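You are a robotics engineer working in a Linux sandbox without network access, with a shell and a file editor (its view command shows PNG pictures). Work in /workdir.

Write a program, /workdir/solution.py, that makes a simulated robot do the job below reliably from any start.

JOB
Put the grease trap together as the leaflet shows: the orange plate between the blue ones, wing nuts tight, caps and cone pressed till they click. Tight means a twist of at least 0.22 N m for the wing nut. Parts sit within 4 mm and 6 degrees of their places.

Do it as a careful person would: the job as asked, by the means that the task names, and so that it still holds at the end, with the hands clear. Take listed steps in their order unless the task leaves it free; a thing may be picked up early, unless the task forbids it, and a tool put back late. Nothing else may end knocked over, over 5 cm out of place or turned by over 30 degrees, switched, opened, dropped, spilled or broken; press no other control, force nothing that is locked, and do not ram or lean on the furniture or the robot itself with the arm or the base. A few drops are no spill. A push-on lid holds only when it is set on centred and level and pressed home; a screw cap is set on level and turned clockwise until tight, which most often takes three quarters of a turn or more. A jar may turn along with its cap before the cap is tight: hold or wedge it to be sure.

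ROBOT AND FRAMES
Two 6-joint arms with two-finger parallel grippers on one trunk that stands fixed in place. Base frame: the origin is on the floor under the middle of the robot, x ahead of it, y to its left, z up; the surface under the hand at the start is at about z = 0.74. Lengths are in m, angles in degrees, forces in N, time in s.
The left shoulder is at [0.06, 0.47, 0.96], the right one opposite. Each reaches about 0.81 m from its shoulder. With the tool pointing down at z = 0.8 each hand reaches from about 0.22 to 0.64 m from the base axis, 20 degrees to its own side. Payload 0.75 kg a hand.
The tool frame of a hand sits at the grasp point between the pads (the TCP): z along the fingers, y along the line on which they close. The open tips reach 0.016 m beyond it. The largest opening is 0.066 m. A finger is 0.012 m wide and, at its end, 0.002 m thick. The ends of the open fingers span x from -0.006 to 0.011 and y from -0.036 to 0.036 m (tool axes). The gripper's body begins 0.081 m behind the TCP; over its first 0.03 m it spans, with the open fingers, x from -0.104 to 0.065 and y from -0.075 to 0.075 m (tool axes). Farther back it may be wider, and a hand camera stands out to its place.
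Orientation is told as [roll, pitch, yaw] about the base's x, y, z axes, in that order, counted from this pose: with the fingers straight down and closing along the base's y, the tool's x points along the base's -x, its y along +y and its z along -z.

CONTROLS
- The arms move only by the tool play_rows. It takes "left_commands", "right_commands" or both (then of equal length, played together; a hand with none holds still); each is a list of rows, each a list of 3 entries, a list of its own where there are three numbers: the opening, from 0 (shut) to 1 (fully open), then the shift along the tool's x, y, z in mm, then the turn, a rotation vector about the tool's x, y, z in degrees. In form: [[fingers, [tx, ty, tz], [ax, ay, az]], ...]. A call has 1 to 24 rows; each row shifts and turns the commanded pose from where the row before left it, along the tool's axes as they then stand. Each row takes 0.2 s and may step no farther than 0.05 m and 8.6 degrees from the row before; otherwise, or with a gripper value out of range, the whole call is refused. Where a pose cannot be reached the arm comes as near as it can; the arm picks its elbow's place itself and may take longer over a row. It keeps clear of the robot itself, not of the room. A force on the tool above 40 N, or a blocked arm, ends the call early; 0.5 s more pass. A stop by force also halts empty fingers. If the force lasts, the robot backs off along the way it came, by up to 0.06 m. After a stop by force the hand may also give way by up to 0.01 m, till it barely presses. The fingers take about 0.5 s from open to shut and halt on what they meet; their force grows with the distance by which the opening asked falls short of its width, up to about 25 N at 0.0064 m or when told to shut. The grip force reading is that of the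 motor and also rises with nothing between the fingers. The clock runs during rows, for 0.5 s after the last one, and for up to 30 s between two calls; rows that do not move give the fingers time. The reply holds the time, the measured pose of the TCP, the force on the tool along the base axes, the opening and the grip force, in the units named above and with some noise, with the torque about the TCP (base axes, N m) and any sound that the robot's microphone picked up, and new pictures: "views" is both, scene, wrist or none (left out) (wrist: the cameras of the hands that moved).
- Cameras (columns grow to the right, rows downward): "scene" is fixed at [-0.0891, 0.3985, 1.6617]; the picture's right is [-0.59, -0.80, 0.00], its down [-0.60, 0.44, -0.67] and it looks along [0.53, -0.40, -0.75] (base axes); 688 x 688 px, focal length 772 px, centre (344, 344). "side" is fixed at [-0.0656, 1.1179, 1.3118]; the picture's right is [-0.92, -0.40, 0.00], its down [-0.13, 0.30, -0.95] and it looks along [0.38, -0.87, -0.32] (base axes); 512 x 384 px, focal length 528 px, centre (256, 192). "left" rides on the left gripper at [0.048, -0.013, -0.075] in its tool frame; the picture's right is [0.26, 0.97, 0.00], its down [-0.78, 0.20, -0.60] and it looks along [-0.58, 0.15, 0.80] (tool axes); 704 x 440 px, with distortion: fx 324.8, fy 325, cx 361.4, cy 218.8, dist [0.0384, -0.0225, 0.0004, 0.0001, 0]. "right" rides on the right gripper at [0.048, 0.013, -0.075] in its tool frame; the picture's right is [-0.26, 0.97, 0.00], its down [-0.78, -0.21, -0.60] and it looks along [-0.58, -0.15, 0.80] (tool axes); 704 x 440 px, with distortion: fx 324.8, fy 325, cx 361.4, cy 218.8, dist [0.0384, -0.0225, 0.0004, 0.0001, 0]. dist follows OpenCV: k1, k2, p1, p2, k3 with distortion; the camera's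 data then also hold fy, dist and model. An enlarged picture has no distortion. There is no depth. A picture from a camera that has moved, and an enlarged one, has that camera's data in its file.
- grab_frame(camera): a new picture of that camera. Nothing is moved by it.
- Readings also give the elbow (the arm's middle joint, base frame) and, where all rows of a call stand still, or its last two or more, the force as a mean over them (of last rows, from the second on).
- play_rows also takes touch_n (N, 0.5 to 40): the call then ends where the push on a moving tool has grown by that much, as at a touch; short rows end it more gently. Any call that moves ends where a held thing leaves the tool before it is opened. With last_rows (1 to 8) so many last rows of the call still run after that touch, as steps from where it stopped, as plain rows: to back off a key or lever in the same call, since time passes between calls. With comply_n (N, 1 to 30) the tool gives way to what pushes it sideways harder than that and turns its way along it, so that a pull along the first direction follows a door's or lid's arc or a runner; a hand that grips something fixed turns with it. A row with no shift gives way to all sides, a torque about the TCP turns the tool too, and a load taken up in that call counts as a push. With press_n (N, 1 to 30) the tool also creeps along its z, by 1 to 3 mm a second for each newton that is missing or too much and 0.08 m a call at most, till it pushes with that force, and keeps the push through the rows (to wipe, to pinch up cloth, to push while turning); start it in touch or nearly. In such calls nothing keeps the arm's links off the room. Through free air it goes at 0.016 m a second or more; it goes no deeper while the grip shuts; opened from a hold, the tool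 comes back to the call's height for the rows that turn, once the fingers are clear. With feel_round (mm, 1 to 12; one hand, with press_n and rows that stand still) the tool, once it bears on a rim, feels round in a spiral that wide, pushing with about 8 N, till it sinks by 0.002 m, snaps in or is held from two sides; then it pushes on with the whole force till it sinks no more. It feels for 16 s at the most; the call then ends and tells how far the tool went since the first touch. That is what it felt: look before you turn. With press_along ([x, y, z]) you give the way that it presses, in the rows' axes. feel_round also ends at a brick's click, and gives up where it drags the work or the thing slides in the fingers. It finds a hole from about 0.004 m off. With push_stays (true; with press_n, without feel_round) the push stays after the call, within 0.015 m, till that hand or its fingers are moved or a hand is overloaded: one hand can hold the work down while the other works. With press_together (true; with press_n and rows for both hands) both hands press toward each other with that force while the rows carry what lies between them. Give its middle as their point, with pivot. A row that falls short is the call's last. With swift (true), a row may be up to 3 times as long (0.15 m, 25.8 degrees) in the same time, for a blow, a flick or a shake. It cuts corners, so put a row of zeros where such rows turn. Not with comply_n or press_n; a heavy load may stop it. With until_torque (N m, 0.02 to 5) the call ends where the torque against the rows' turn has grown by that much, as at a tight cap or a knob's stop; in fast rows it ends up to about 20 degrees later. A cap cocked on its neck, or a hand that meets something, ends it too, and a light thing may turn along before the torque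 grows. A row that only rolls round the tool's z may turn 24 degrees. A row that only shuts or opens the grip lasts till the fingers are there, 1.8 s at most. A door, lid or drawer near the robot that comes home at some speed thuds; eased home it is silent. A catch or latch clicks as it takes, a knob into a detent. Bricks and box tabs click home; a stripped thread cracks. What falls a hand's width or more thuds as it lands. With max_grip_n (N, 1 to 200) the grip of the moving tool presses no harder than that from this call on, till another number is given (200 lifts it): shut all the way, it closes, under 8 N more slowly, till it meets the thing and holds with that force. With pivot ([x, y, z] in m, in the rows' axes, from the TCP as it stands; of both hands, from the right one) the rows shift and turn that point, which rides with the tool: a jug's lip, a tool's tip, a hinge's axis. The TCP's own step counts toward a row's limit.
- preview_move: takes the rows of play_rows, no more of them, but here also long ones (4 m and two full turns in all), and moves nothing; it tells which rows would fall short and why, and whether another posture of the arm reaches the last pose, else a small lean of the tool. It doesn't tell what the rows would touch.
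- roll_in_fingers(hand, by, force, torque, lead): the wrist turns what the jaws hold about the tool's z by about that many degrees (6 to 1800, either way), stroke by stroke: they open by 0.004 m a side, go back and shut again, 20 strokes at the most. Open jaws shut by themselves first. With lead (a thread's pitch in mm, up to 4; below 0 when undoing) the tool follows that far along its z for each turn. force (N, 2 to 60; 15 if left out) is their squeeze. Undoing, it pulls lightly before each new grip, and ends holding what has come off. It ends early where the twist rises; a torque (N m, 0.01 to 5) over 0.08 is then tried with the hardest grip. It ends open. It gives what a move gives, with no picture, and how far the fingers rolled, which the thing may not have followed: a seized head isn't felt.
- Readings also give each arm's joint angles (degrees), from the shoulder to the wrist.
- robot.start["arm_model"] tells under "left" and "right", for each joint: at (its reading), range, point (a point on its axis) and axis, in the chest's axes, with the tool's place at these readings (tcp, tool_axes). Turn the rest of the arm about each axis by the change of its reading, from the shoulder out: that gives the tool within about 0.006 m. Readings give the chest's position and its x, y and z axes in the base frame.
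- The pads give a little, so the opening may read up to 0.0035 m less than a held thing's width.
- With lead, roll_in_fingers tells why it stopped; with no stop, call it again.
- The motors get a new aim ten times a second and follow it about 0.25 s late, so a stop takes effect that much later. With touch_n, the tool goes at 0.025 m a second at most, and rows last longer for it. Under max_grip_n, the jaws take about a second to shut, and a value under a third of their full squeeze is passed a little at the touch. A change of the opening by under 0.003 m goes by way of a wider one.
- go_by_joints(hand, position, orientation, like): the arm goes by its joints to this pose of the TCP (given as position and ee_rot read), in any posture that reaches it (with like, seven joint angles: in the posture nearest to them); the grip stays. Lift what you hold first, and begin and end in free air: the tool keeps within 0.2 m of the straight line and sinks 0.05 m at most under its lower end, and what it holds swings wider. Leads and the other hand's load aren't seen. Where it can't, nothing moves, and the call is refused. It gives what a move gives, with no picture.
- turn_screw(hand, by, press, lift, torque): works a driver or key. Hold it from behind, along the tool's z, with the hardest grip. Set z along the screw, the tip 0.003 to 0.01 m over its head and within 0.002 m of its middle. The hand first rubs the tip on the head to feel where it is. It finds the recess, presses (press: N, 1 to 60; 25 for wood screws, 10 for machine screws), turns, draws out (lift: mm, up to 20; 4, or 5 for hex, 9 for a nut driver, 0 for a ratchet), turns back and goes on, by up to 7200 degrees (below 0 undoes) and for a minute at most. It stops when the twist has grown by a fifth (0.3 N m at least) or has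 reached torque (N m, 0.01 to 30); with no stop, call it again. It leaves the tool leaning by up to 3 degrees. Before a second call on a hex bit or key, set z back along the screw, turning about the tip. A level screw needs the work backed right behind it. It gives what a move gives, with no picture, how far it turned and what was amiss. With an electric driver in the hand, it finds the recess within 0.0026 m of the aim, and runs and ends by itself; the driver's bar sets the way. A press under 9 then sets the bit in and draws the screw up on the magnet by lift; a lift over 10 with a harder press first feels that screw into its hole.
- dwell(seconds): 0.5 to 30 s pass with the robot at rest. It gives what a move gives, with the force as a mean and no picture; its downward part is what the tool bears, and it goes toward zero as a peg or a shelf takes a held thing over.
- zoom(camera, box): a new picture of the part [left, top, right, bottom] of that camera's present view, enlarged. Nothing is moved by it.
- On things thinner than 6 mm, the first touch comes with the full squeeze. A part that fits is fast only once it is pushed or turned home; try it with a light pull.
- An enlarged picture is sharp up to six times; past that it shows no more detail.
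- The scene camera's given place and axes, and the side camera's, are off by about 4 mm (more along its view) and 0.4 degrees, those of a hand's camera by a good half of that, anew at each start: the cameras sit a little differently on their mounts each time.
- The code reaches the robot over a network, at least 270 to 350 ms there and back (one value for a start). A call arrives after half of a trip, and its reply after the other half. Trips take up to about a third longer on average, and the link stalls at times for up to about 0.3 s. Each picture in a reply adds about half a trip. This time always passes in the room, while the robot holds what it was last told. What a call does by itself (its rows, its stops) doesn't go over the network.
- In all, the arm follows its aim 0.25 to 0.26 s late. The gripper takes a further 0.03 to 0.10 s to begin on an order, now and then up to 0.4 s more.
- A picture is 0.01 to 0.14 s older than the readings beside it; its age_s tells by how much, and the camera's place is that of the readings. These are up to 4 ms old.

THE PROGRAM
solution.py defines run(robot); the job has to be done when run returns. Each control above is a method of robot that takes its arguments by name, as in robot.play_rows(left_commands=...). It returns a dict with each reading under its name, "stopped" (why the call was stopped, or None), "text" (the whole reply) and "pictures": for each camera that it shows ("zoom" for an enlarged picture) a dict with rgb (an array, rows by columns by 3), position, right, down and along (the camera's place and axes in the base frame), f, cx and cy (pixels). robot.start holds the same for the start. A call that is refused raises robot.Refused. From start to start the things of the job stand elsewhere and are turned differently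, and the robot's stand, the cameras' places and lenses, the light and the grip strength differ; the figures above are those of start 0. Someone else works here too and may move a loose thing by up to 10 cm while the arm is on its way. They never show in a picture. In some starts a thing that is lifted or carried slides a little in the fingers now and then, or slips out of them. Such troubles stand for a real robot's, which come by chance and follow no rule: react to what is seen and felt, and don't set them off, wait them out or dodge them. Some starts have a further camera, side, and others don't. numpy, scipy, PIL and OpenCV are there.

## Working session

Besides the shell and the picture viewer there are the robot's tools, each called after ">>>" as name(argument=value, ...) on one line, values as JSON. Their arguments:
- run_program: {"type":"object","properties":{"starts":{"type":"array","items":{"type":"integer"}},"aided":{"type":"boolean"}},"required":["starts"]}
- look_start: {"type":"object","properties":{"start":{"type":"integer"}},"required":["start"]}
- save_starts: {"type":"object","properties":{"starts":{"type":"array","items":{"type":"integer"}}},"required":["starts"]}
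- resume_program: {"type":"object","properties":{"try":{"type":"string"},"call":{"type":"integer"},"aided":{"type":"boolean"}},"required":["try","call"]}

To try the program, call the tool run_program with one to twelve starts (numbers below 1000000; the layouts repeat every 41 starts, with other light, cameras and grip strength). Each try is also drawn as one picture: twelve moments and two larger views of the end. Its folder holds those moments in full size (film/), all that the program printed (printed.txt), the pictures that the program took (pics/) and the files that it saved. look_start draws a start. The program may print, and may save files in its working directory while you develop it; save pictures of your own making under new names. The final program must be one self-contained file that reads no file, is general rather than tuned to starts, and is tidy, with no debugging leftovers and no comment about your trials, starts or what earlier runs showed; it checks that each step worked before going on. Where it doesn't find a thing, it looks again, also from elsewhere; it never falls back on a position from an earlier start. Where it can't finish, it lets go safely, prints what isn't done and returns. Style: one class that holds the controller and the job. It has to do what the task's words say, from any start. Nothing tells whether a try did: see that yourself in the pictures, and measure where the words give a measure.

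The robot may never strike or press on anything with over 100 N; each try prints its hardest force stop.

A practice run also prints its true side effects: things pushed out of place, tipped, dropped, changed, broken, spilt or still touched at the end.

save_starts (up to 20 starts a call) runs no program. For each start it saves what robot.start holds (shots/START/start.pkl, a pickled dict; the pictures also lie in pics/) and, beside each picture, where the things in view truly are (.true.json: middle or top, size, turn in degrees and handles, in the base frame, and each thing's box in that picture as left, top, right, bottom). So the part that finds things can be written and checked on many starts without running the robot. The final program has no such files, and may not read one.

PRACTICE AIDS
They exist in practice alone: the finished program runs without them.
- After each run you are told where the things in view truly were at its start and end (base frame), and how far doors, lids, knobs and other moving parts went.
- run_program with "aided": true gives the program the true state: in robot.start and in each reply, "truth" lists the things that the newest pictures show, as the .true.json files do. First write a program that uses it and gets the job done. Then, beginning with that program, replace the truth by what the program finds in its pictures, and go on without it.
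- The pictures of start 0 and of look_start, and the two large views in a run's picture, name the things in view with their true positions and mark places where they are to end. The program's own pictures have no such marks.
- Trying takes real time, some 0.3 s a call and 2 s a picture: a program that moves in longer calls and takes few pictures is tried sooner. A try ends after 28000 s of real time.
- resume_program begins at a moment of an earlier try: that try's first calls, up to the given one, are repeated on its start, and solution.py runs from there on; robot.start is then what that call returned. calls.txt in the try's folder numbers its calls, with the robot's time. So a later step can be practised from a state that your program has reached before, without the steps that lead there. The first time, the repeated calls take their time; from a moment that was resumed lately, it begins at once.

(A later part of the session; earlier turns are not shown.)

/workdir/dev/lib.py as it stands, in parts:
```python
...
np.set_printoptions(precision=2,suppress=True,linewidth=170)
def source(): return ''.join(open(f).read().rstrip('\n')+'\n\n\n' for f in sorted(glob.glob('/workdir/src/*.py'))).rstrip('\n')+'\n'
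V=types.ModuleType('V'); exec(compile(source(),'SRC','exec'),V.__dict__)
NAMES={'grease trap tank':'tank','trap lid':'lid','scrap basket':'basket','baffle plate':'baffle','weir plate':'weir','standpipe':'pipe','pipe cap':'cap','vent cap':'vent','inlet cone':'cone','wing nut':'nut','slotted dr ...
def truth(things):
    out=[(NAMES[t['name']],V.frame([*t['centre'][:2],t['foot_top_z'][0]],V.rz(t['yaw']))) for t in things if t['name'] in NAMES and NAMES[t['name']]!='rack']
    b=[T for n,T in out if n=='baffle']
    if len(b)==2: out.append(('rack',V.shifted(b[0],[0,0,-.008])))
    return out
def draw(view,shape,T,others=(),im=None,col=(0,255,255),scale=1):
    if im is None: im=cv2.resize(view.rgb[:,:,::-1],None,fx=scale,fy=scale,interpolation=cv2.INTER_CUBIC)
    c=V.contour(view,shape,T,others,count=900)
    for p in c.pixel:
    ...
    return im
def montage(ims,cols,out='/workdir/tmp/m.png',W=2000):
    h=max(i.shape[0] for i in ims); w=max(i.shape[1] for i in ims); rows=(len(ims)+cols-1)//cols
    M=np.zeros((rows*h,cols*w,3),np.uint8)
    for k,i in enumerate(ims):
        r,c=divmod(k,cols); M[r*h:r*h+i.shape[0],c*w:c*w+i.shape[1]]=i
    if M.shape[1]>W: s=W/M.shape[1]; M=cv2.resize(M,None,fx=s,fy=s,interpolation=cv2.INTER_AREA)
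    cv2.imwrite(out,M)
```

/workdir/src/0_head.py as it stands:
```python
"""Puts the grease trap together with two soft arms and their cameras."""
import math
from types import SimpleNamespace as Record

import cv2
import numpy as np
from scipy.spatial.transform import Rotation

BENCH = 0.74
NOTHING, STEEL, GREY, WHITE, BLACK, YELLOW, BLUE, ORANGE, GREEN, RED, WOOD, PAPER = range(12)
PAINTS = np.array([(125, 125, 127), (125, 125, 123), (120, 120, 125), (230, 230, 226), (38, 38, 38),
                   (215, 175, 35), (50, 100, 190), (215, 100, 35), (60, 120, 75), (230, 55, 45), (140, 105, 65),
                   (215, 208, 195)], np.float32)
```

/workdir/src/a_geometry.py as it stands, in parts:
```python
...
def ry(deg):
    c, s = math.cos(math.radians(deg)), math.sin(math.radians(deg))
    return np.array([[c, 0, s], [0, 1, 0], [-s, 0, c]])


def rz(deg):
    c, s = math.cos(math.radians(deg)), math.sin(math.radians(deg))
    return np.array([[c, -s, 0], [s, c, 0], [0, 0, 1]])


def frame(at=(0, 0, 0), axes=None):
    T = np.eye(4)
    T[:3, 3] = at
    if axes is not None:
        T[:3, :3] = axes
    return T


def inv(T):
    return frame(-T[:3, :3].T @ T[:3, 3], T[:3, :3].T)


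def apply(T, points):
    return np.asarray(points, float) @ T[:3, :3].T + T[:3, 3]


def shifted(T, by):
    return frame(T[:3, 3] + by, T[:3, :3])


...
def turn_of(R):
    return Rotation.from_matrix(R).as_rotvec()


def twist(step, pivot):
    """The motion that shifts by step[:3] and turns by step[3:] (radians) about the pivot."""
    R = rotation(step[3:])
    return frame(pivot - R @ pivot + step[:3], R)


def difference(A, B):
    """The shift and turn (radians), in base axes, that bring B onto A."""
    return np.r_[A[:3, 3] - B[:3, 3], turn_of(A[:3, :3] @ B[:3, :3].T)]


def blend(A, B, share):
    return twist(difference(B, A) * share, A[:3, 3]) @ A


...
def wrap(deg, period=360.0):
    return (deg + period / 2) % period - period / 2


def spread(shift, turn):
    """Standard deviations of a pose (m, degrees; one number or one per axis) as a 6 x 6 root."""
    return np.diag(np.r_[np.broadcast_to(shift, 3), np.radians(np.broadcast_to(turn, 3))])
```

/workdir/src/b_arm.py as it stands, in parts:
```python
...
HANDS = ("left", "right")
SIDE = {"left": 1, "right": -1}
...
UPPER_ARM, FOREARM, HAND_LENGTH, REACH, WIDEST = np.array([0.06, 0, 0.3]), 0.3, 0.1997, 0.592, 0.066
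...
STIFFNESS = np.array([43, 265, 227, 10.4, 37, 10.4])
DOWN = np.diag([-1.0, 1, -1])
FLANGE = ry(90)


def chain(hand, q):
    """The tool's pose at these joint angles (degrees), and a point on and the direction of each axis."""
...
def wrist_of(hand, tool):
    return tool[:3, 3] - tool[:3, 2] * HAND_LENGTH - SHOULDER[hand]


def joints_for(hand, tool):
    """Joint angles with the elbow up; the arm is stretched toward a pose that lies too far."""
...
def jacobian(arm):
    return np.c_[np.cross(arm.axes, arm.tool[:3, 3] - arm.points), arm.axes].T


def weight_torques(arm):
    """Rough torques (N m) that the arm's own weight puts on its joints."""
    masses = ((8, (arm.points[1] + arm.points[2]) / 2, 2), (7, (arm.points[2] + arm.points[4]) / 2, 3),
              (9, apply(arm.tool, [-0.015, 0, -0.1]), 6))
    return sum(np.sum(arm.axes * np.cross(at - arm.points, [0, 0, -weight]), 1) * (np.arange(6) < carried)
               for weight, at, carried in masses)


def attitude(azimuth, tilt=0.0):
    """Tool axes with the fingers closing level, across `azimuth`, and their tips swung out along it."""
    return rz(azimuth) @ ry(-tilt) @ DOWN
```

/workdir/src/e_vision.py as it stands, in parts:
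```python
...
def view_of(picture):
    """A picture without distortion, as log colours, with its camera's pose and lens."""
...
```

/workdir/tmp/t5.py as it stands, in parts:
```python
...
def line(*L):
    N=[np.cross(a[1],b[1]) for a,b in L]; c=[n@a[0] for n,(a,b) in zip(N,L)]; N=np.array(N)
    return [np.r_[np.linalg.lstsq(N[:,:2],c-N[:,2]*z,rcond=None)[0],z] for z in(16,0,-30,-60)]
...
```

```bash
cd /workdir; cat > tmp/t12.py <<'EOF'
import sys; sys.path.insert(0,'/workdir/dev')
from lib import *
for st in(1,2):
    log=pickle.load(open(f'runs/013_start{st}/log.pkl','rb')); prev=None
    for i,(tag,q,T,F,t,s) in enumerate(log):
        m=V.joints_for('right',T); a=V.chain('right',m); tau=V.jacobian(a).T@F
        if st==1 and (i<21 or i>53) or tag in('big','wait','gbj') or i>53: print(tag.ljust(4),f'{t:5.1f}','lag',q-m,'moved',None if prev is None else np.clip(m-prev,-9,9),'tau',tau,s or '', V.weight_torques(a) if tag=='big' else '')
        prev=m
EOF
python tmp/t12.py
```

```text
big    3.0 lag [ 0.25  0.11 -0.68 -0.74  0.02  0.59] moved None tau [ 0.09  0.61  2.69 -0.05  1.63 -0.04]  [ 0.    5.93  3.43 -0.02  0.13  0.  ]
wait   4.1 lag [ 0.23  0.02 -0.53 -0.74 -0.05  0.57] moved [ 0.02  0.09 -0.15 -0.    0.06  0.02] tau [ 0.19  0.75  2.74 -0.07  1.63 -0.05]  
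wait   6.8 lag [ 0.21 -0.06 -0.48 -0.76  0.18  0.57] moved [ 0.02  0.07 -0.05  0.02 -0.23  0.01] tau [-0.    0.22  2.04 -0.1   1.41 -0.02]  
step   8.3 lag [ 0.26  0.04 -0.59 -0.8   0.33  1.09] moved [ 1.95  1.91 -1.89  2.04  1.85  1.48] tau [ 0.18  0.8   2.96 -0.14  1.48 -0.06]  
step   9.7 lag [ 0.13 -0.96  0.26 -1.03 -0.01  0.64] moved [-0.87 -0.01  0.15 -0.77 -0.66 -0.55] tau [-0.07 -0.29 -2.45  0.06 -1.36 -0.03]  
step  11.2 lag [-0.04 -1.14  0.32 -1.27 -0.24  0.37] moved [-0.08 -0.07  0.19 -0.   -0.02  0.02] tau [ 0.23 -0.35 -2.68  0.25 -1.46  0.04]  
step  12.6 lag [-0.1  -1.02 -0.17 -0.99  0.3   0.09] moved [-0.19 -0.37  0.74 -0.53 -0.79  0.03] tau [ 0.24  0.59 -2.15  0.32 -1.54  0.1 ]  
step  14.1 lag [ 0.07 -1.22  0.14 -1.24  0.03  0.26] moved [-0.42 -0.05 -0.06 -0.    0.02 -0.42] tau [-0.    0.25 -2.77  0.12 -1.85  0.05]  
step  15.6 lag [-0.09 -1.   -0.02 -0.95  0.15  0.35] moved [-0.08 -0.47  0.41 -0.54 -0.37 -0.34] tau [ 0.09  0.03 -2.23  0.18 -1.38  0.04]  
step  17.2 lag [-0.02 -1.11  0.13 -1.2  -0.04  0.33] moved [-0.33 -0.14  0.1   0.01 -0.06 -0.23] tau [ 0.15  0.73 -1.94  0.17 -1.58  0.05]  
step  18.7 lag [-0.01 -1.09  0.08 -1.03  0.07  0.43] moved [-0.25 -0.27  0.31 -0.43 -0.37 -0.35] tau [ 0.26  0.12 -2.72  0.21 -1.71  0.04]  
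step  20.2 lag [ 0.15 -0.79 -0.23 -0.78  0.33  0.5 ] moved [ 0.08 -0.05  0.05  0.   -0.    0.18] tau [ 0.02  0.33 -0.94  0.15 -0.9   0.06]  
step  21.7 lag [ 0.31 -0.53 -0.5  -0.61  0.28  0.69] moved [ 0.09 -0.02  0.03  0.08  0.3   0.06] tau [ 0.17  1.13  0.79 -0.05 -0.12 -0.06]  
step  23.1 lag [ 0.08 -0.25 -0.67 -0.8   0.2   0.57] moved [ 0.47 -0.03 -0.08  0.44  0.34  0.37] tau [-0.41  0.71  0.98 -0.31  0.38 -0.06]  
step  24.6 lag [ 0.15  0.03 -0.7  -0.67  0.19  0.58] moved [ 0.19 -0.02 -0.22  0.12  0.25  0.24] tau [-0.05  0.91  2.48 -0.2   1.08 -0.07]  
step  26.1 lag [ 0.02  0.23 -0.68 -0.43  0.33  0.46] moved [ 0.37  0.05 -0.27  0.01  0.11  0.37] tau [-0.11  1.11  2.2  -0.21  0.89 -0.04]  
step  27.5 lag [ 0.16  0.39 -0.9  -0.74  0.52  0.46] moved [ 0.11  0.08 -0.03  0.56  0.07  0.25] tau [-0.01  0.43  2.76 -0.16  1.57 -0.03]  
wait  31.7 lag [ 0.13  0.35 -0.73 -0.75  0.48  0.43] moved [ 0.03  0.04 -0.18  0.01  0.03  0.03] tau [ 0.19 -0.02  1.48 -0.    0.92 -0.05]  
big   35.0 lag [-0.23  0.73 -1.32  0.03  0.55 -0.57] moved [ 9.    8.53 -9.   -9.   -9.    9.  ] tau [-1.1   0.37  2.27  0.11  1.4   0.04]  [0.   7.38 4.01 0.33 0.37 0.  ]
wait  36.1 lag [-0.19  0.45 -0.91 -0.05  0.3  -0.27] moved [-0.04  0.27 -0.41  0.08  0.25 -0.3 ] tau [-0.87  0.31  2.78  0.3   1.73  0.09]  
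wait  38.8 lag [-0.19  0.44 -0.87  0.04  0.33 -0.32] moved [ 0.    0.01 -0.04 -0.09 -0.04  0.05] tau [-0.61  0.11  2.15  0.25  1.38  0.08]  
wait  63.5 lag [ 0.    0.17 -0.06  0.3  -0.17 -0.1 ] moved [ 0.01  0.05 -0.1   0.01  0.05 -0.02] tau [-1.14 -0.05  1.19 -0.13  0.86  0.01]  
big   66.4 lag [-0.25 -0.21  0.22 -0.72  0.51  0.07] moved [-9.   -9.    9.    9.   -8.05 -9.  ] tau [-0.21  0.01 -1.82 -0.23 -1.37 -0.05]  [ 0.    2.65  2.74 -0.02  0.14  0.  ]
wait  67.5 lag [-0.25 -0.28  0.24 -0.81  0.35  0.24] moved [-0.01  0.07 -0.02  0.09  0.16 -0.17] tau [-0.01 -0.11 -1.45  0.11 -1.07  0.03]  
wait  70.2 lag [-0.28 -0.29  0.22 -0.79  0.28  0.19] moved [ 0.03  0.01  0.02 -0.02  0.07  0.05] tau [ 0.1   0.2  -0.98  0.17 -0.94  0.05]  
wait  94.9 lag [ 0.04  0.64 -0.58 -0.36  0.49  0.21] moved [ 0.05  0.01 -0.12  0.02  0.01  0.03] tau [ 0.05  0.54  1.91 -0.05  0.74 -0.03]  
gbj   96.2 lag [-0.18 -0.04 -0.88 -0.09  0.32  0.17] moved [-4.75  0.77 -9.   -1.27  9.    9.  ] tau [ 0.14  0.59  2.36  0.14  1.01 -0.  ]  
wait  97.7 lag [-0.18 -0.16 -0.68 -0.01  0.11 -0.08] moved [-0.    0.11 -0.21 -0.08  0.22  0.24] tau [-0.07  0.6   1.8  -0.03  0.59 -0.  ]  
step  99.1 lag [ 0.28 -0.32  0.03  0.09  0.28  0.5 ] moved [1.54 2.16 1.29 1.91 1.83 1.43] tau [-0.06 -0.8  -1.1  -0.19 -0.36 -0.07]  
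step 100.7 lag [-0.31 -1.14 -0.63 -0.01 -0.   -0.4 ] moved [-1.41 -1.18 -1.34 -1.9  -1.72 -1.11] tau [-0.29  0.76  0.17 -0.11 -0.16  0.05]  
step 102.3 lag [-0.51 -1.07 -0.79  0.21 -0.18 -0.76] moved [-1.8  -2.07 -1.84 -2.22 -1.83 -1.63] tau [-0.04  1.24  1.14  0.14  0.18  0.1 ]  
step 103.7 lag [ 0.2   0.26 -0.12  0.07  0.05  0.26] moved [1.29 0.67 1.33 2.14 1.77 0.97] tau [ 0.02 -1.03 -1.28 -0.11 -0.35 -0.05]  
big    3.0 lag [ 0.24  0.21 -0.51 -0.83 -0.46  0.52] moved None tau [-0.01  0.82  2.92 -0.08  1.8   0.02]  [ 0.    5.92  3.43 -0.02  0.12  0.  ]
wait   4.1 lag [ 0.22  0.12 -0.33 -0.95 -0.46  0.66] moved [ 0.02  0.09 -0.18  0.12 -0.   -0.14] tau [ 0.01  0.53  2.76 -0.09  1.71  0.  ]  
wait   6.7 lag [ 0.25  0.07 -0.22 -0.96 -0.42  0.69] moved [-0.03  0.04 -0.11  0.01 -0.04 -0.03] tau [ 0.01  0.14  2.35 -0.13  1.6  -0.03]  
wait  31.6 lag [-0.05  0.18 -0.43 -0.85  0.16  0.38] moved [ 0.03  0.   -0.09  0.01 -0.01  0.03] tau [ 0.5   0.64  2.38  0.09  1.14 -0.03]  
big   34.8 lag [-0.42  0.42 -0.43 -0.17  0.02 -0.26] moved [ 9.    8.67 -9.   -9.   -9.    9.  ] tau [-0.57  0.5   2.77  0.33  1.6   0.06]  [0.   7.42 4.02 0.33 0.37 0.  ]
wait  35.9 lag [-0.41  0.36 -0.27 -0.02 -0.08 -0.32] moved [-0.01  0.06 -0.16 -0.15  0.1   0.05] tau [-0.79  0.54  3.    0.3   1.78  0.04]  
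wait  38.6 lag [-0.4   0.31 -0.15 -0.05 -0.14 -0.26] moved [-0.02  0.05 -0.12  0.03  0.06 -0.06] tau [-0.68  0.32  2.24  0.2   1.35  0.03]  
wait  63.4 lag [-0.17  0.47 -0.82  0.53  0.32 -0.36] moved [ 0.03  0.03 -0.09 -0.09  0.    0.06] tau [-0.42  0.15  1.7   0.15  0.99  0.  ]  
big   66.2 lag [-1.29 -0.61  0.13 -0.59  1.13 -1.06] moved [-9.   -9.    9.    9.   -8.18 -9.  ] tau [ 0.04 -0.17 -2.11  0.07 -1.55  0.01]  [ 0.    2.68  2.72 -0.02  0.14  0.  ]
wait  67.3 lag [-1.3  -0.43 -0.11 -0.59  1.19 -1.07] moved [ 0.01 -0.18  0.23  0.   -0.05  0.01] tau [-0.11 -0.53 -2.67 -0.04 -1.68  0.02]  
wait  70.0 lag [-1.25 -0.48 -0.12 -0.57  1.14 -1.04] moved [-0.04  0.05  0.01 -0.02  0.04 -0.03] tau [ 0.08 -0.09 -1.76  0.12 -1.28  0.04]  
wait  95.0 lag [-0.13  0.31 -0.42 -0.83  0.81  0.69] moved [-0.03  0.01 -0.15  0.02  0.04 -0.04] tau [ 0.23  0.36  1.85  0.01  0.74 -0.07]  
gbj   96.4 lag [-0.29 -0.15 -0.92  0.14  0.4  -0.37] moved [-4.8   0.54 -9.   -1.97  9.    9.  ] tau [0.04 0.54 2.48 0.16 1.05 0.06]  
wait  97.8 lag [-0.14 -0.18 -0.82  0.11  0.24 -0.1 ] moved [-0.15  0.03 -0.1   0.03  0.16 -0.26] tau [ 0.01  0.56  1.96 -0.16  0.66 -0.09]  
step  99.3 lag [ 0.18  0.3  -0.11  0.27  0.28  0.29] moved [1.67 1.52 1.3  1.85 1.96 1.6 ] tau [-0.1  -0.74 -0.94 -0.2  -0.29 -0.05]  
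step 100.8 lag [-0.26 -1.06 -0.76 -0.07 -0.14 -0.21] moved [-1.56 -0.64 -1.35 -1.66 -1.58 -1.5 ] tau [0.2  1.31 1.02 0.27 0.02 0.07]  
step 102.3 lag [-0.12 -1.09 -0.87 -0.2  -0.08 -0.23] moved [-2.14 -1.97 -1.89 -1.87 -2.06 -1.97] tau [0.   1.09 1.33 0.21 0.42 0.1 ]  
step 103.8 lag [ 0.36 -0.41  0.36 -0.05  0.26  0.49] moved [1.52 1.31 0.77 1.85 1.65 1.28] tau [-0.28 -0.94 -1.38 -0.25 -0.54 -0.01]  
```

```bash
cd /workdir; cat > tmp/t12.py <<'EOF'
import sys; sys.path.insert(0,'/workdir/dev')
from lib import *
import matplotlib; matplotlib.use('Agg'); import matplotlib.pyplot as plt
fig,ax=plt.subplots(6,6,figsize=(18,14))
for a,st in enumerate((1,2)):
    log=pickle.load(open(f'runs/013_start{st}/log.pkl','rb'))
    for b in range(3):
        L=log[18*b:18*b+18]; q=np.array([l[1] for l in L]); m=np.array([V.joints_for('right',l[2]) for l in L])
        for j in range(6): x=ax[3*a+b,j]; x.plot(q[:,j]-q[0,j],m[:,j]-q[0,j],'.-'); x.plot([-2,2],[-2,2],'k:'); s=-1 if j==2 else 1; x.set_xlim(sorted((-1*s,2.2*s))); x.set_ylim(sorted((-1*s,2.6*s))); x.grid()
plt.tight_layout(); plt.savefig('tmp/m.png',dpi=80)
EOF
python tmp/t12.py
```

```text
Traceback (most recent call last):
  File "/workdir/tmp/t12.py", line 3, in <module>
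    import matplotlib; matplotlib.use('Agg'); import matplotlib.pyplot as plt
    ^^^^^^^^^^^^^^^^^
ModuleNotFoundError: No module named 'matplotlib'
```

View /workdir/tmp/m.png

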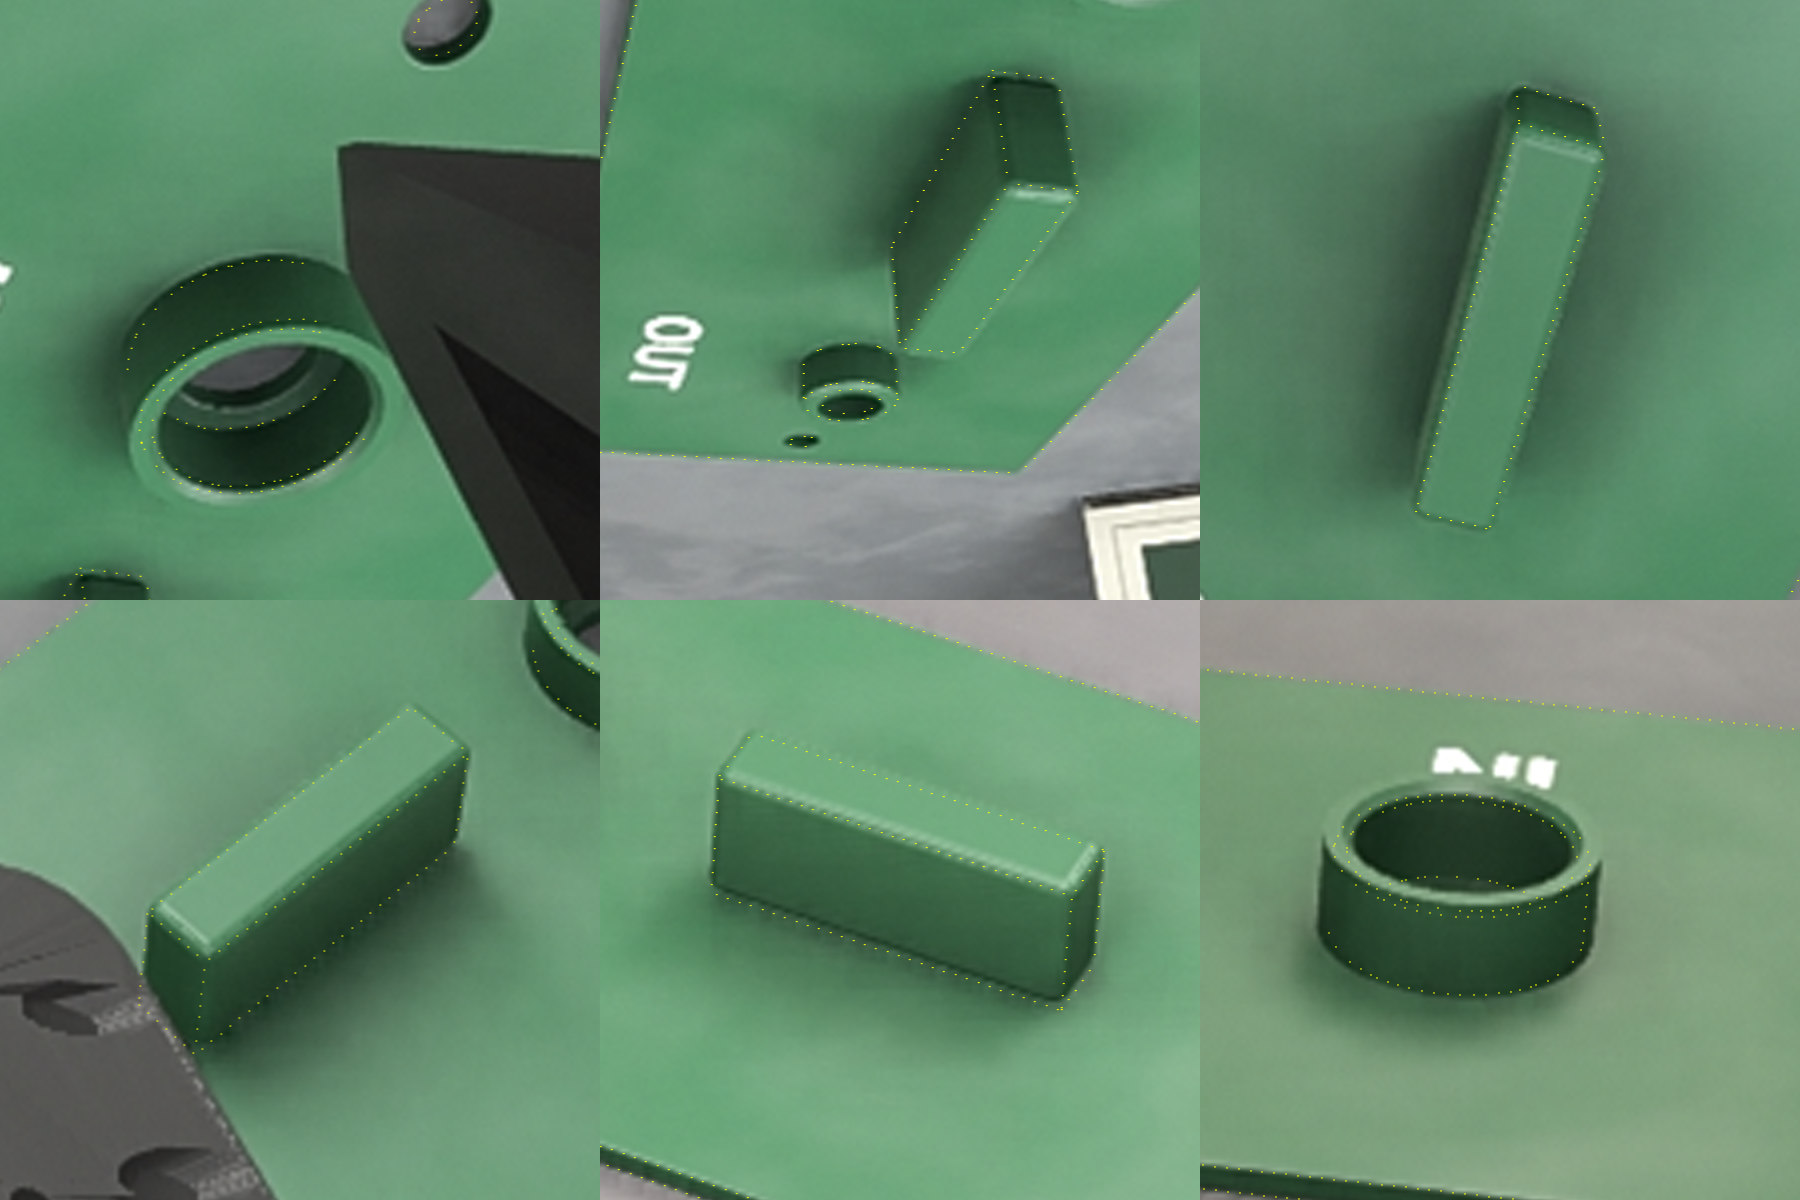

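```bash
cd /workdir; cat > tmp/t12.py <<'EOF'
import sys; sys.path.insert(0,'/workdir/dev')
from lib import *
ims=[]
for a,st in enumerate((1,2)):
    log=pickle.load(open(f'runs/013_start{st}/log.pkl','rb'))
    for b in range(3):
        L=log[18*b:18*b+18]; q=np.array([l[1] for l in L]); m=np.array([V.joints_for('right',l[2]) for l in L])
        for j in range(6):
            s=-1 if j==2 else 1; im=np.full((190,220,3),255,np.uint8); P=lambda x,y:(int(50+x*50),int(140-y*45))
            for g in range(-1,4): cv2.line(im,P(g,-2),P(g,4),(220,)*3); cv2.line(im,P(-2,g),P(4,g),(220,)*3)
            cv2.line(im,P(-1,-1),P(3,3),(0,0,0)); pts=[P(s*(x-q[0,j]),s*(y-q[0,j])) for x,y in zip(q[:,j],m[:,j])]
            for i in range(1,len(pts)): c=(0,0,255) if i>10 else (255,0,0); cv2.line(im,pts[i-1],pts[i],c); cv2.circle(im,pts[i],2,c,-1)
            cv2.rectangle(im,(0,0),(219,189),(0,0,0)); ims.append(im)
montage(ims,6)
EOF
python tmp/t12.py
```

```text
(no output)
```

View /workdir/tmp/m.png

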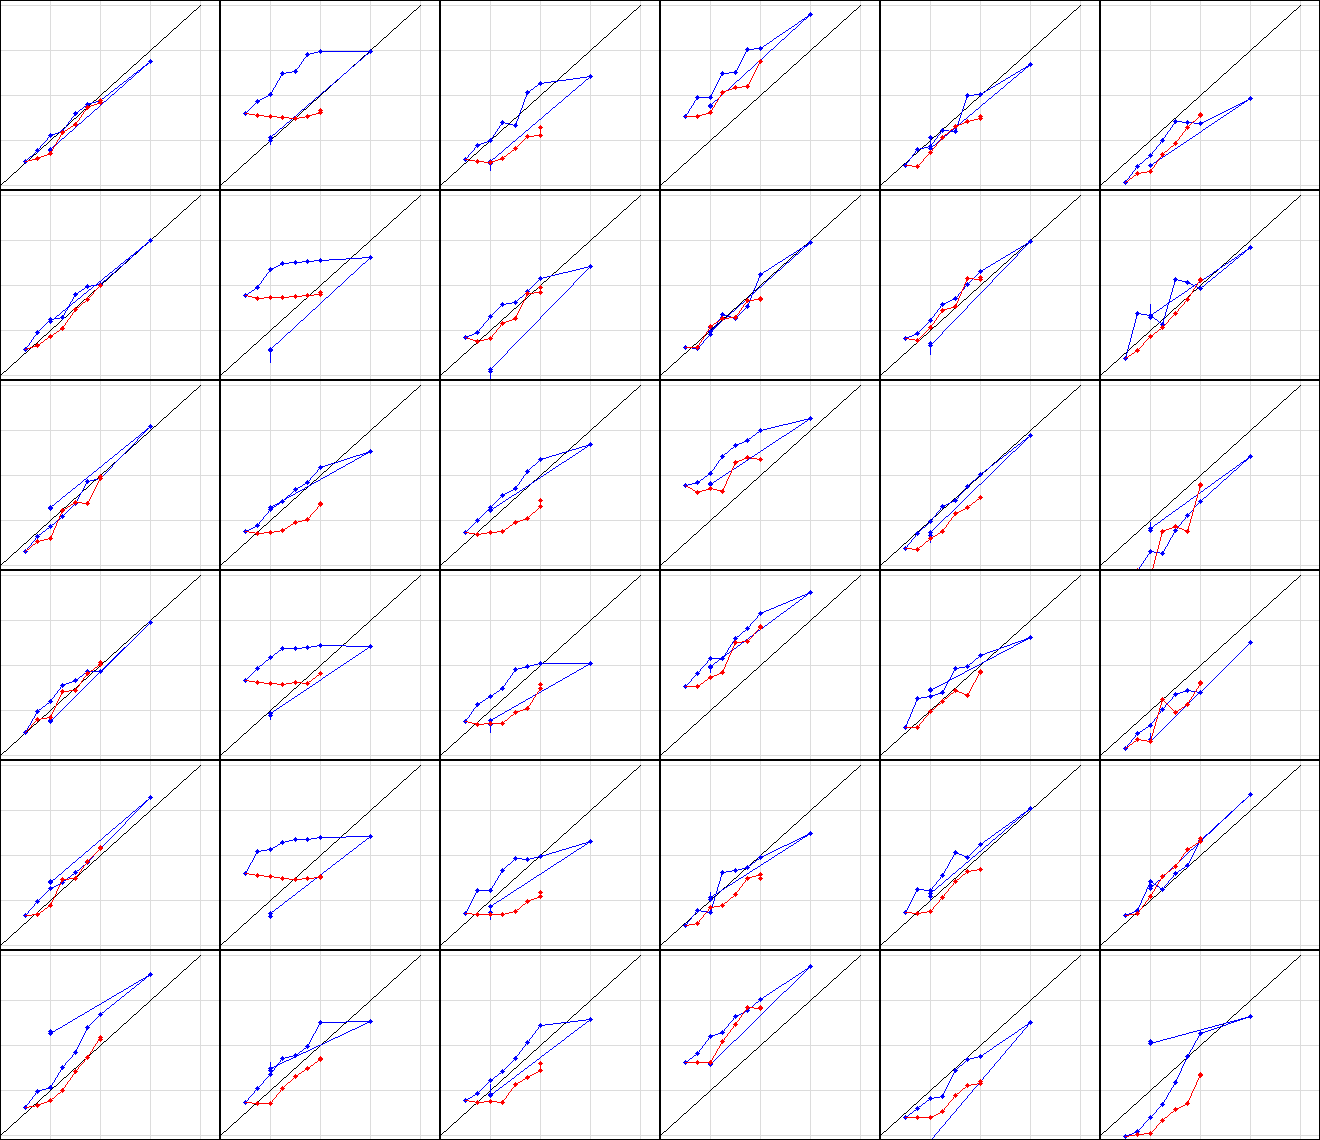

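```bash
cd /workdir
python - <<'EOF'
s=open('/workdir/dev/lib.py').read()
s=s.replace("def source(): return ''.join(open(f).read().rstrip('\\n')+'\\n\\n\\n' for f in sorted(glob.glob('/workdir/src/*.py'))).rstrip('\\n')+'\\n'",
"""def source():
    parts=[open(f).read().strip('\\n') for f in sorted(glob.glob('/workdir/src/*.py'))]
    return ''.join(('\\n\\n' if p[0]==' ' else '\\n\\n\\n')+p for p in parts).lstrip('\\n')+'\\n'""")
s=s.replace("exec(compile(source(),'SRC','exec'),V.__dict__)","_src=source(); _f=f'/tmp/src_{os.getpid()}.py'; open(_f,'w').write(_src); exec(compile(_src,_f,'exec'),V.__dict__)")
open('/workdir/dev/lib.py','w').write(s)
EOF
cat >> src/b_arm.py <<'EOF'


def within_reach(hand, tool):
    """The pose, drawn level toward the shoulder if it lies too far."""
    wrist = wrist_of(hand, tool)
    far, most = math.hypot(wrist[0], wrist[1]), math.sqrt(max(REACH ** 2 - wrist[2] ** 2, 0.01))
    return shifted(tool, wrist * [1, 1, 0] * min(most / far - 1, 0))


def corners(x, y, z):
    return np.array([(a, b, c) for a in x for b in y for c in z]) / 1000


def finger_pieces(opening):
    """Both fingers as convex pieces in the tool's frame: the blades first, then their roots."""
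    blade = np.vstack([corners((-27.5, 24.4), (7, 33), [-59]), corners((-1.3, 8.7), (0, 0.8), [16.5])])
    knuckle = np.vstack([corners([17.6 + 10 * math.cos(a)], (7, 27), [-48.8 + 10 * math.sin(a)])
                         for a in np.radians(np.arange(-30, 151, 30))])
    return [(piece + [0, opening / 2, 0]) * [1, k, 1]
            for piece in (blade, knuckle, corners((-28, 21.5), (7, 27), (-74, -48))) for k in (1, -1)]


def body_pieces(hand):
    """The gripper's rail, its two camera housings and its motor, in the tool's frame."""
    return [corners((-33, 33), (-75, 75), (-112, -78)), corners((-108, -30), (-26, 26), (-145, -85)),
            corners((28, 68), np.array([-35, 9]) * SIDE[hand], (-108, -66)), corners((-32, 32), (-34, 34), (-220, -110))]


def link_pieces(arm):
    """The upper arm and forearm as boxes in the base frame."""
    upper, fore, rolled = arm.links
    return [apply(frame(arm.points[1], upper), corners((-30, 30), (-55, 55), (-90, 330))),
            apply(frame(arm.points[2], upper), corners((-90, 30), (-55, 55), (-32, 32))),
            apply(frame(arm.points[2], fore), corners((-25, 200), (-52, 52), (-30, 30))),
            apply(frame(arm.points[4], rolled), corners((-120, 20), (-36, 36), (-28, 28)))]
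EOF
cat > src/g_core.py <<'EOF'
class Setback(Exception):
    """A step did not come off."""


class GreaseTrapJob:
    """The controller and the job.

    One Kalman filter holds the errors of the arms' readings, of the cameras' places and of the things' poses.
    Poses named `tool` are where a hand truly is; `read` is what the motors tell and `aim` what they were told.
    """

    def __init__(self, robot):
        self.robot = robot
        self.state, self.cov = np.zeros(0), np.zeros((0, 0))
        self.things, self.cameras, self.arms, self.sounds = {}, {}, {}, []
        for name, picture in robot.start["pictures"].items():
            view = view_of(picture)
            errors = spread([0.003, 0.003, 0.004], 0.3) if name in HANDS else spread([0.004, 0.004, 0.007], 0.4)
            self.cameras[name] = Record(view=view, rows=self.enrol(errors))
        for hand in HANDS:
            read = self.read_pose(robot.start, hand)
            errors = np.r_[np.radians([1, 1, 1, 2.2, 2.2, 2.2]), np.radians([0.08, 0.15, 0.6, 0.4]), [0.002] * 3]
            self.arms[hand] = Record(read=read, aim=read, bias=np.zeros(6), grip=1.0, held=None, lost_aim=False,
                                     mount=inv(read) @ self.cameras[hand].view.pose, pictures=1,
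                                     rows=self.enrol(np.diag(errors)), local=self.enrol(LOCAL_ERROR))
        self.take_readings(robot.start)

    # ------------------------------------------------------------ the filter

    def enrol(self, root):
        """Adds unknowns to the filter and returns their rows."""
        n = len(self.state)
        self.state, self.cov = np.r_[self.state, np.zeros(len(root))], block_diag(self.cov, root @ root.T)
        return np.arange(n, len(self.state))

    def arm_errors(self, hand, q):
        """Errors of the joint readings (degrees), and a further shift and turn of the tool."""
        arm = self.arms[hand]
        x = self.state[arm.rows]
        flex = np.r_[0, x[6:10], 0] * weight_torques(chain(hand, q))
        return np.degrees(x[:6] + flex), self.state[arm.local] + np.r_[x[10:], 0, 0, 0]

    def tool(self, hand, q=None):
        """Where the hand truly is, now or at the joint readings q."""
        q = self.arms[hand].q if q is None else q
        offsets, rest = self.arm_errors(hand, q)
        pose = chain(hand, q + offsets).tool
        return twist(rest, pose[:3, 3]) @ pose

    def readings_for(self, hand, tool):
        offsets, rest = self.arm_errors(hand, joints_for(hand, tool))
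        return joints_for(hand, twist(-rest, tool[:3, 3]) @ tool) - offsets

    def pose(self, thing):
        return self.tool(thing.holder) @ thing.place if thing.holder else thing.place

    def camera_pose(self, name):
        camera = self.cameras[name]
        given = self.tool(name) @ self.arms[name].mount if name in HANDS else camera.view.pose
        return given @ twist(self.state[camera.rows], np.zeros(3))

    def tool_gain(self, hand, pivot):
        """How the filter's unknowns shift and turn what rides on a hand, about the pivot."""
        arm, gain = self.arms[hand], np.zeros((6, len(self.state)))
        joints = chain(hand, arm.q)
        J = jacobian(joints)
        gain[:, arm.rows] = np.c_[J, (J * weight_torques(joints))[:, 1:5], np.eye(6, 3)]
        gain[:, arm.local] = np.eye(6)
        return carried(frame(joints.tool[:3, 3]), pivot) @ gain

    def gain(self, rows, pose, hand, pivot):
        gain = self.tool_gain(hand, pivot) if hand in HANDS else np.zeros((6, len(self.state)))
        gain[:, rows] += carried(pose, pivot)
        return gain

    def learn(self, gain, information, step):
        """The Kalman update for a measured step of gain @ unknowns."""
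        shared = self.cov @ gain.T
        factor = shared @ np.linalg.solve(np.eye(len(step)) + information @ gain @ shared, information)
        self.state += factor @ step
        self.cov -= factor @ shared.T
        self.cov = (self.cov + self.cov.T) / 2
        for thing in self.things.values():
            thing.place = thing.place @ twist(self.state[thing.rows], np.zeros(3))
            self.state[thing.rows] = 0

    def doubt(self, thing, shift, turn, afresh=False):
        """Widens a thing's uncertainty along its own axes."""
        if afresh:
            self.cov[thing.rows], self.cov[:, thing.rows] = 0, 0
        self.cov[np.ix_(thing.rows, thing.rows)] += spread(shift, turn) ** 2

    def hand_over(self, thing, holder):
        """Lets a thing ride on a hand from now on, or on none."""
        pose, hand = self.pose(thing), holder or thing.holder
        change = np.eye(len(self.state))
        change[thing.rows] += (-1 if holder else 1) * carried(pose, pose[:3, 3]).T @ self.tool_gain(hand, pose[:3, 3])
        self.cov = change @ self.cov @ change.T
        thing.holder, thing.place = holder, inv(self.tool(hand)) @ pose if holder else pose
        self.arms[hand].held = thing if holder else None

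    # ------------------------------------------------------------ talking to the robot

    @staticmethod
    def read_pose(reply, hand):
        return frame(reply[hand + "_position"],
                     Rotation.from_euler("xyz", reply[hand + "_ee_rot"], degrees=True).as_matrix() @ DOWN)

    def note_pose(self, hand, read):
        """Takes in a hand's new reading; what was learnt about its local error fades as it moves."""
        arm = self.arms[hand]
        step = difference(read, arm.read)
        keep = math.exp(-max(np.linalg.norm(step[:3]) / 0.15 + np.linalg.norm(step[3:]) / 1.2 - 0.005, 0))
        self.state[arm.local] *= keep
        self.cov[arm.local] *= keep
        self.cov[:, arm.local] *= keep
        self.cov[np.ix_(arm.local, arm.local)] += (1 - keep ** 2) * LOCAL_ERROR ** 2
        arm.read, arm.q = read, joints_for(hand, read)

    def take_readings(self, reply):
        for hand, arm in self.arms.items():
            self.note_pose(hand, self.read_pose(reply, hand))
            arm.opening = reply[hand + "_opening"]
            arm.load = np.r_[reply[hand + "_wrist_force"], reply[hand + "_torque"]]

    def call(self, control, **arguments):
        reply = getattr(self.robot, control)(**arguments)
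        if "left_position" in reply:
            self.take_readings(reply)
        return reply

    def rows_through(self, hand, aims, pace):
        """Rows that take the command through these poses, at `pace` times the longest row."""
        arm, rows = self.arms[hand], []
        for aim in aims:
            start, gap = arm.aim, difference(aim, arm.aim)
            count = int(max(np.linalg.norm(gap[:3]) / 0.048, np.linalg.norm(gap[3:]) / 0.145) / pace) + 1
            for k in range(1, count + 1):
                step = inv(arm.aim) @ blend(start, aim, k / count)
                rows.append([arm.grip, list(step[:3, 3] * 1000), list(np.degrees(turn_of(step[:3, :3])))])
                arm.aim = arm.aim @ step
        return rows

    def play(self, aims, pace=1.0, rest=0, **options):
        """Takes each hand's command through its list of poses; returns why that was cut short, or None."""
        rows = {hand: self.rows_through(hand, path, pace) for hand, path in aims.items()}
        count = max(max(map(len, rows.values())) + rest, 1)
        for hand, own in rows.items():
            own += [[self.arms[hand].grip, [0, 0, 0], [0, 0, 0]]] * (count - len(own))
        for first in range(0, count, 24):
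            reply = self.call("play_rows", **{hand + "_commands": own[first:first + 24] for hand, own in rows.items()},
                              **options)
            if reply["stopped"]:
                for hand in aims:
                    self.arms[hand].aim, self.arms[hand].lost_aim = self.arms[hand].read, True
                return reply["stopped"]
        return None

    # ------------------------------------------------------------ moving soft joints

    def friction(self, hand):
        """How far (degrees) each joint trails its command while it moves."""
        weight = np.abs(weight_torques(chain(hand, self.arms[hand].q)))
        return np.array([0.1, 0.1 * weight[1] + 0.05, 0.07 * weight[2] + 0.13, 0.1, 0.15, 0.1])

    def aims_for(self, hand, path, push=None):
        """Commands under which the joints pass through these readings, pushing with a force (N) if given."""
        arm, aims = self.arms[hand], []
        friction, before = self.friction(hand), arm.q
        for q in path:
            lead = arm.bias + friction * np.clip((q - before) / 0.12, -1, 1)
            if push is not None:
                lead = lead + np.degrees(jacobian(chain(hand, q))[:len(push)].T @ push / STIFFNESS)
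            aims.append(drawn_in(hand, chain(hand, q + lead).tool))
            before = q
        return aims

    def drive(self, paths, pace=1.0, rest=0, free=True):
        """Runs hands through lists of joint readings; in free air it learns how their joints lag."""
        before = {hand: ([self.arms[hand].q] + list(path))[-2] for hand, path in paths.items()}
        stopped = self.play({hand: self.aims_for(hand, path) for hand, path in paths.items()}, pace, rest)
        for hand in paths if free and not stopped else ():
            arm, friction = self.arms[hand], self.friction(hand)
            lag, moved = wrap(joints_for(hand, arm.aim) - arm.q), arm.q - before[hand]
            bias = np.where(np.abs(moved) > 0.15, lag - np.sign(moved) * friction,
                            np.clip(arm.bias, lag - friction, lag + friction))
            arm.bias = arm.bias + 0.8 * (bias - arm.bias)
        return stopped
EOF
cat >> src/a_geometry.py <<'EOF'


def carried(pose, pivot):
    """Turns a small shift and turn in a pose's own frame into one in base axes about the pivot."""
    R = pose[:3, :3]
    return np.block([[R, np.cross(np.eye(3), pose[:3, 3] - pivot) @ R], [np.zeros((3, 3)), R]])
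EOF
python - <<'EOF'
s=open('/workdir/src/0_head.py').read()
s=s.replace("from scipy.spatial","from scipy.linalg import block_diag\nfrom scipy.spatial"); open('/workdir/src/0_head.py','w').write(s)
s=open('/workdir/src/b_arm.py').read()
s=s.replace("FLANGE = ry(90)\n","FLANGE = ry(90)\nLOCAL_ERROR = spread(0.0008, 0.15)\n")
s=s.replace("def within_reach(hand, tool):","def drawn_in(hand, tool, reach=0.603):").replace("max(REACH ** 2","max(reach ** 2")
open('/workdir/src/b_arm.py','w').write(s)
EOF
cat > solution.py <<'EOF'
import sys; sys.path.insert(0,'/workdir/dev')
from lib import *
def run(robot):
    J=V.GreaseTrapJob(robot); rng=np.random.default_rng(0); f=open('log.txt','w')
    h='right'; arm=J.arms[h]
    def err(T): d=V.difference(J.tool(h),T); return np.r_[d[:3]*1000,np.degrees(d[3:])]
    for k in range(8):
        az=rng.uniform(0,55); t=[0,30][k%2]; d=rng.uniform(.4,.56)+.2*np.sin(np.radians(t)); T=V.frame(V.rz(az)@[d,0,0]+[.06,-.47,.92],V.attitude(az+rng.uniform(-30,30),t))
        if k==3: T=V.frame([.25,-.6,.82],V.attitude(-20))
        q0=arm.q; q=J.readings_for(h,V.shifted(T,[0,0,.04])); J.drive({h:list(np.linspace(q0,q,6)[1:])},rest=2); print('hover',err(V.shifted(T,[0,0,.04])),arm.bias,file=f)
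        for s in range(3):
            if s: T=V.shifted(T,[*rng.normal(0,.0015,2),0 if s==1 else -.008])
            for i in range(3):
                J.drive({h:[J.readings_for(h,T)]},rest=1); print(' ',s,i,err(T),arm.bias,file=f)
EOF
```

```text
(no output)
```

>>> run_program(starts=[1,5], aided=true)

```text
start 1: the program crashed; ended at 29 s after 20 calls; force stops 0; side effects: none; picture: runs/014_start1/film.png
truly, at the start (base frame, m): baffle plate middle [0.657, 0.241, 0.801], turned -90.0 degrees; weir plate middle [0.657, 0.296, 0.801], turned -90.0 degrees; baffle plate middle [0.657, 0.186, 0.801], turned -90.0 degrees; scrap basket middle [0.437, 0.202, 0.774], turned 120.0 degrees; standpipe middle [0.386, 0.011, 0.782], turned 63.0 degrees; trap lid middle [0.474, -0.497, 0.756], turned 102.0 degrees; pipe cap middle [0.391, -0.068, 0.748], turned 117.0 degrees; wing nut middle [0.325, -0.075, 0.752], turned 171.0 degrees; wing nut middle [0.332, -0.25, 0.752], turned -97.0 degrees; inlet cone middle [0.385, -0.154, 0.768], turned 98.0 degrees; vent cap middle [0.402, -0.27, 0.749], turned -143.0 degrees; grease trap tank middle [0.535, -0.05, 0.808], turned -90.0 degrees
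truly, at the end (base frame, m): baffle plate middle [0.657, 0.241, 0.801], turned -90.0 degrees; weir plate middle [0.657, 0.296, 0.801], turned -90.0 degrees; baffle plate middle [0.657, 0.186, 0.801], turned -90.0 degrees; scrap basket middle [0.437, 0.202, 0.774], turned 120.0 degrees; standpipe middle [0.386, 0.011, 0.782], turned 63.0 degrees; trap lid middle [0.474, -0.497, 0.756], turned 102.0 degrees; pipe cap middle [0.391, -0.068, 0.748], turned 117.0 degrees; wing nut middle [0.325, -0.075, 0.752], turned 171.0 degrees; wing nut middle [0.332, -0.25, 0.752], turned -97.0 degrees; inlet cone middle [0.385, -0.154, 0.768], turned 98.0 degrees; vent cap middle [0.402, -0.27, 0.749], turned -143.0 degrees; grease trap tank middle [0.535, -0.05, 0.808], turned -90.0 degrees; grease trap leaflet middle [0.799, -0.296, 0.873], turned -93.0 degrees; slotted drying block middle [0.657, 0.241, 0.767], turned -90.0 degrees
Traceback (most recent call last):
  File "solution.py", line 10, in run
    q0=arm.q; q=J.readings_for(h,V.shifted(T,[0,0,.04])); J.drive({h:list(np.linspace(q0,q,6)[1:])},rest=2); print('hover',err(V.shifted(T,[0,0,.04])),arm.bias,file=f)
                                                          ~~~~~~~^^^^^^^^^^^^^^^^^^^^^^^^^^^^^^^^^^^^^^^^^^
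  File "/tmp/src_2767.py", line 707, in drive
    stopped = self.play({hand: self.aims_for(hand, path) for hand, path in paths.items()}, pace, rest)
  File "/tmp/src_2767.py", line 672, in play
    rows = {hand: self.rows_through(hand, path, pace) for hand, path in aims.items()}
                  ~~~~~~~~~~~~~~~~~^^^^^^^^^^^^^^^^^^
  File "/tmp/src_2767.py", line 666, in rows_through
    rows.append([arm.grip, list(step[:3, 3] * 1000), list(np.degrees(turn_of(step[:3, :3])))])
                                                                     ~~~~~~~^^^^^^^^^^^^^^
  File "/tmp/src_2767.py", line 59, in turn_of
    return Rotation.from_matrix(R).as_rotvec()
           ~~~~~~~~~~~~~~~~~~~~^^^
  File "scipy/spatial/transform/_rotation.pyx", line 1143, in scipy.spatial.transform._rotation.Rotation.from_matrix
ValueError: Non-positive determinant (left-handed or null coordinate frame) in rotation matrix 0: [[ 6.58e+12 -1.32e+12  3.70e+13]
 [-1.32e+12  2.65e+11 -7.41e+12]
 [ 3.70e+13 -7.41e+12  2.08e+14]].

start 5: the program crashed; ended at 29 s after 20 calls; force stops 0; side effects: none; picture: runs/014_start5/film.png
truly, at the start (base frame, m): baffle plate middle [0.546, 0.302, 0.801], turned -52.0 degrees; weir plate middle [0.512, 0.345, 0.801], turned -52.0 degrees; baffle plate middle [0.579, 0.258, 0.801], turned -52.0 degrees; scrap basket middle [0.328, 0.226, 0.774], turned 41.0 degrees; standpipe middle [0.371, 0.04, 0.782], turned -15.0 degrees; trap lid middle [0.45, -0.44, 0.756], turned 2.0 degrees; pipe cap middle [0.411, -0.036, 0.748], turned 86.0 degrees; wing nut middle [0.311, -0.034, 0.752], turned -74.0 degrees; wing nut middle [0.294, -0.15, 0.752], turned -72.0 degrees; inlet cone middle [0.39, -0.17, 0.768], turned 83.0 degrees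; vent cap middle [0.401, -0.265, 0.749], turned 10.0 degrees; grease trap tank middle [0.535, -0.05, 0.808], turned -90.0 degrees; slotted drying block middle [0.546, 0.302, 0.767], turned -52.0 degrees
truly, at the end (base frame, m): baffle plate middle [0.546, 0.302, 0.801], turned -52.0 degrees; weir plate middle [0.512, 0.345, 0.801], turned -52.0 degrees; baffle plate middle [0.579, 0.258, 0.801], turned -52.0 degrees; scrap basket middle [0.328, 0.226, 0.774], turned 41.0 degrees; standpipe middle [0.371, 0.04, 0.782], turned -15.0 degrees; trap lid middle [0.45, -0.44, 0.756], turned 2.0 degrees; pipe cap middle [0.411, -0.036, 0.748], turned 86.0 degrees; wing nut middle [0.311, -0.034, 0.752], turned -74.0 degrees; wing nut middle [0.294, -0.15, 0.752], turned -72.0 degrees; inlet cone middle [0.39, -0.17, 0.768], turned 83.0 degrees; vent cap middle [0.401, -0.265, 0.749], turned 10.0 degrees; grease trap tank middle [0.535, -0.05, 0.808], turned -90.0 degrees; slotted drying block middle [0.546, 0.302, 0.767], turned -52.0 degrees; grease trap leaflet middle [0.777, -0.351, 0.873], turned -100.0 degrees
/tmp/src_2776.py:43: RuntimeWarning: overflow encountered in matmul
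  return frame(-T[:3, :3].T @ T[:3, 3], T[:3, :3].T)
/tmp/src_2776.py:665: RuntimeWarning: invalid value encountered in matmul
  step = inv(arm.aim) @ blend(start, aim, k / count)
  r = _umath_linalg.det(a, signature=signature)
Traceback (most recent call last):
  File "solution.py", line 10, in run
    q0=arm.q; q=J.readings_for(h,V.shifted(T,[0,0,.04])); J.drive({h:list(np.linspace(q0,q,6)[1:])},rest=2); print('hover',err(V.shifted(T,[0,0,.04])),arm.bias,file=f)
                                                          ~~~~~~~^^^^^^^^^^^^^^^^^^^^^^^^^^^^^^^^^^^^^^^^^^
  File "/tmp/src_2776.py", line 707, in drive
    stopped = self.play({hand: self.aims_for(hand, path) for hand, path in paths.items()}, pace, rest)
  File "/tmp/src_2776.py", line 672, in play
    rows = {hand: self.rows_through(hand, path, pace) for hand, path in aims.items()}
                  ~~~~~~~~~~~~~~~~~^^^^^^^^^^^^^^^^^^
  File "/tmp/src_2776.py", line 666, in rows_through
    rows.append([arm.grip, list(step[:3, 3] * 1000), list(np.degrees(turn_of(step[:3, :3])))])
                                                                     ~~~~~~~^^^^^^^^^^^^^^
  File "/tmp/src_2776.py", line 59, in turn_of
    return Rotation.from_matrix(R).as_rotvec()
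           ~~~~~~~~~~~~~~~~~~~~^^^
  File "scipy/spatial/transform/_rotation.pyx", line 1159, in scipy.spatial.transform._rotation.Rotation.from_matrix
numpy.linalg.LinAlgError: SVD did not converge
```

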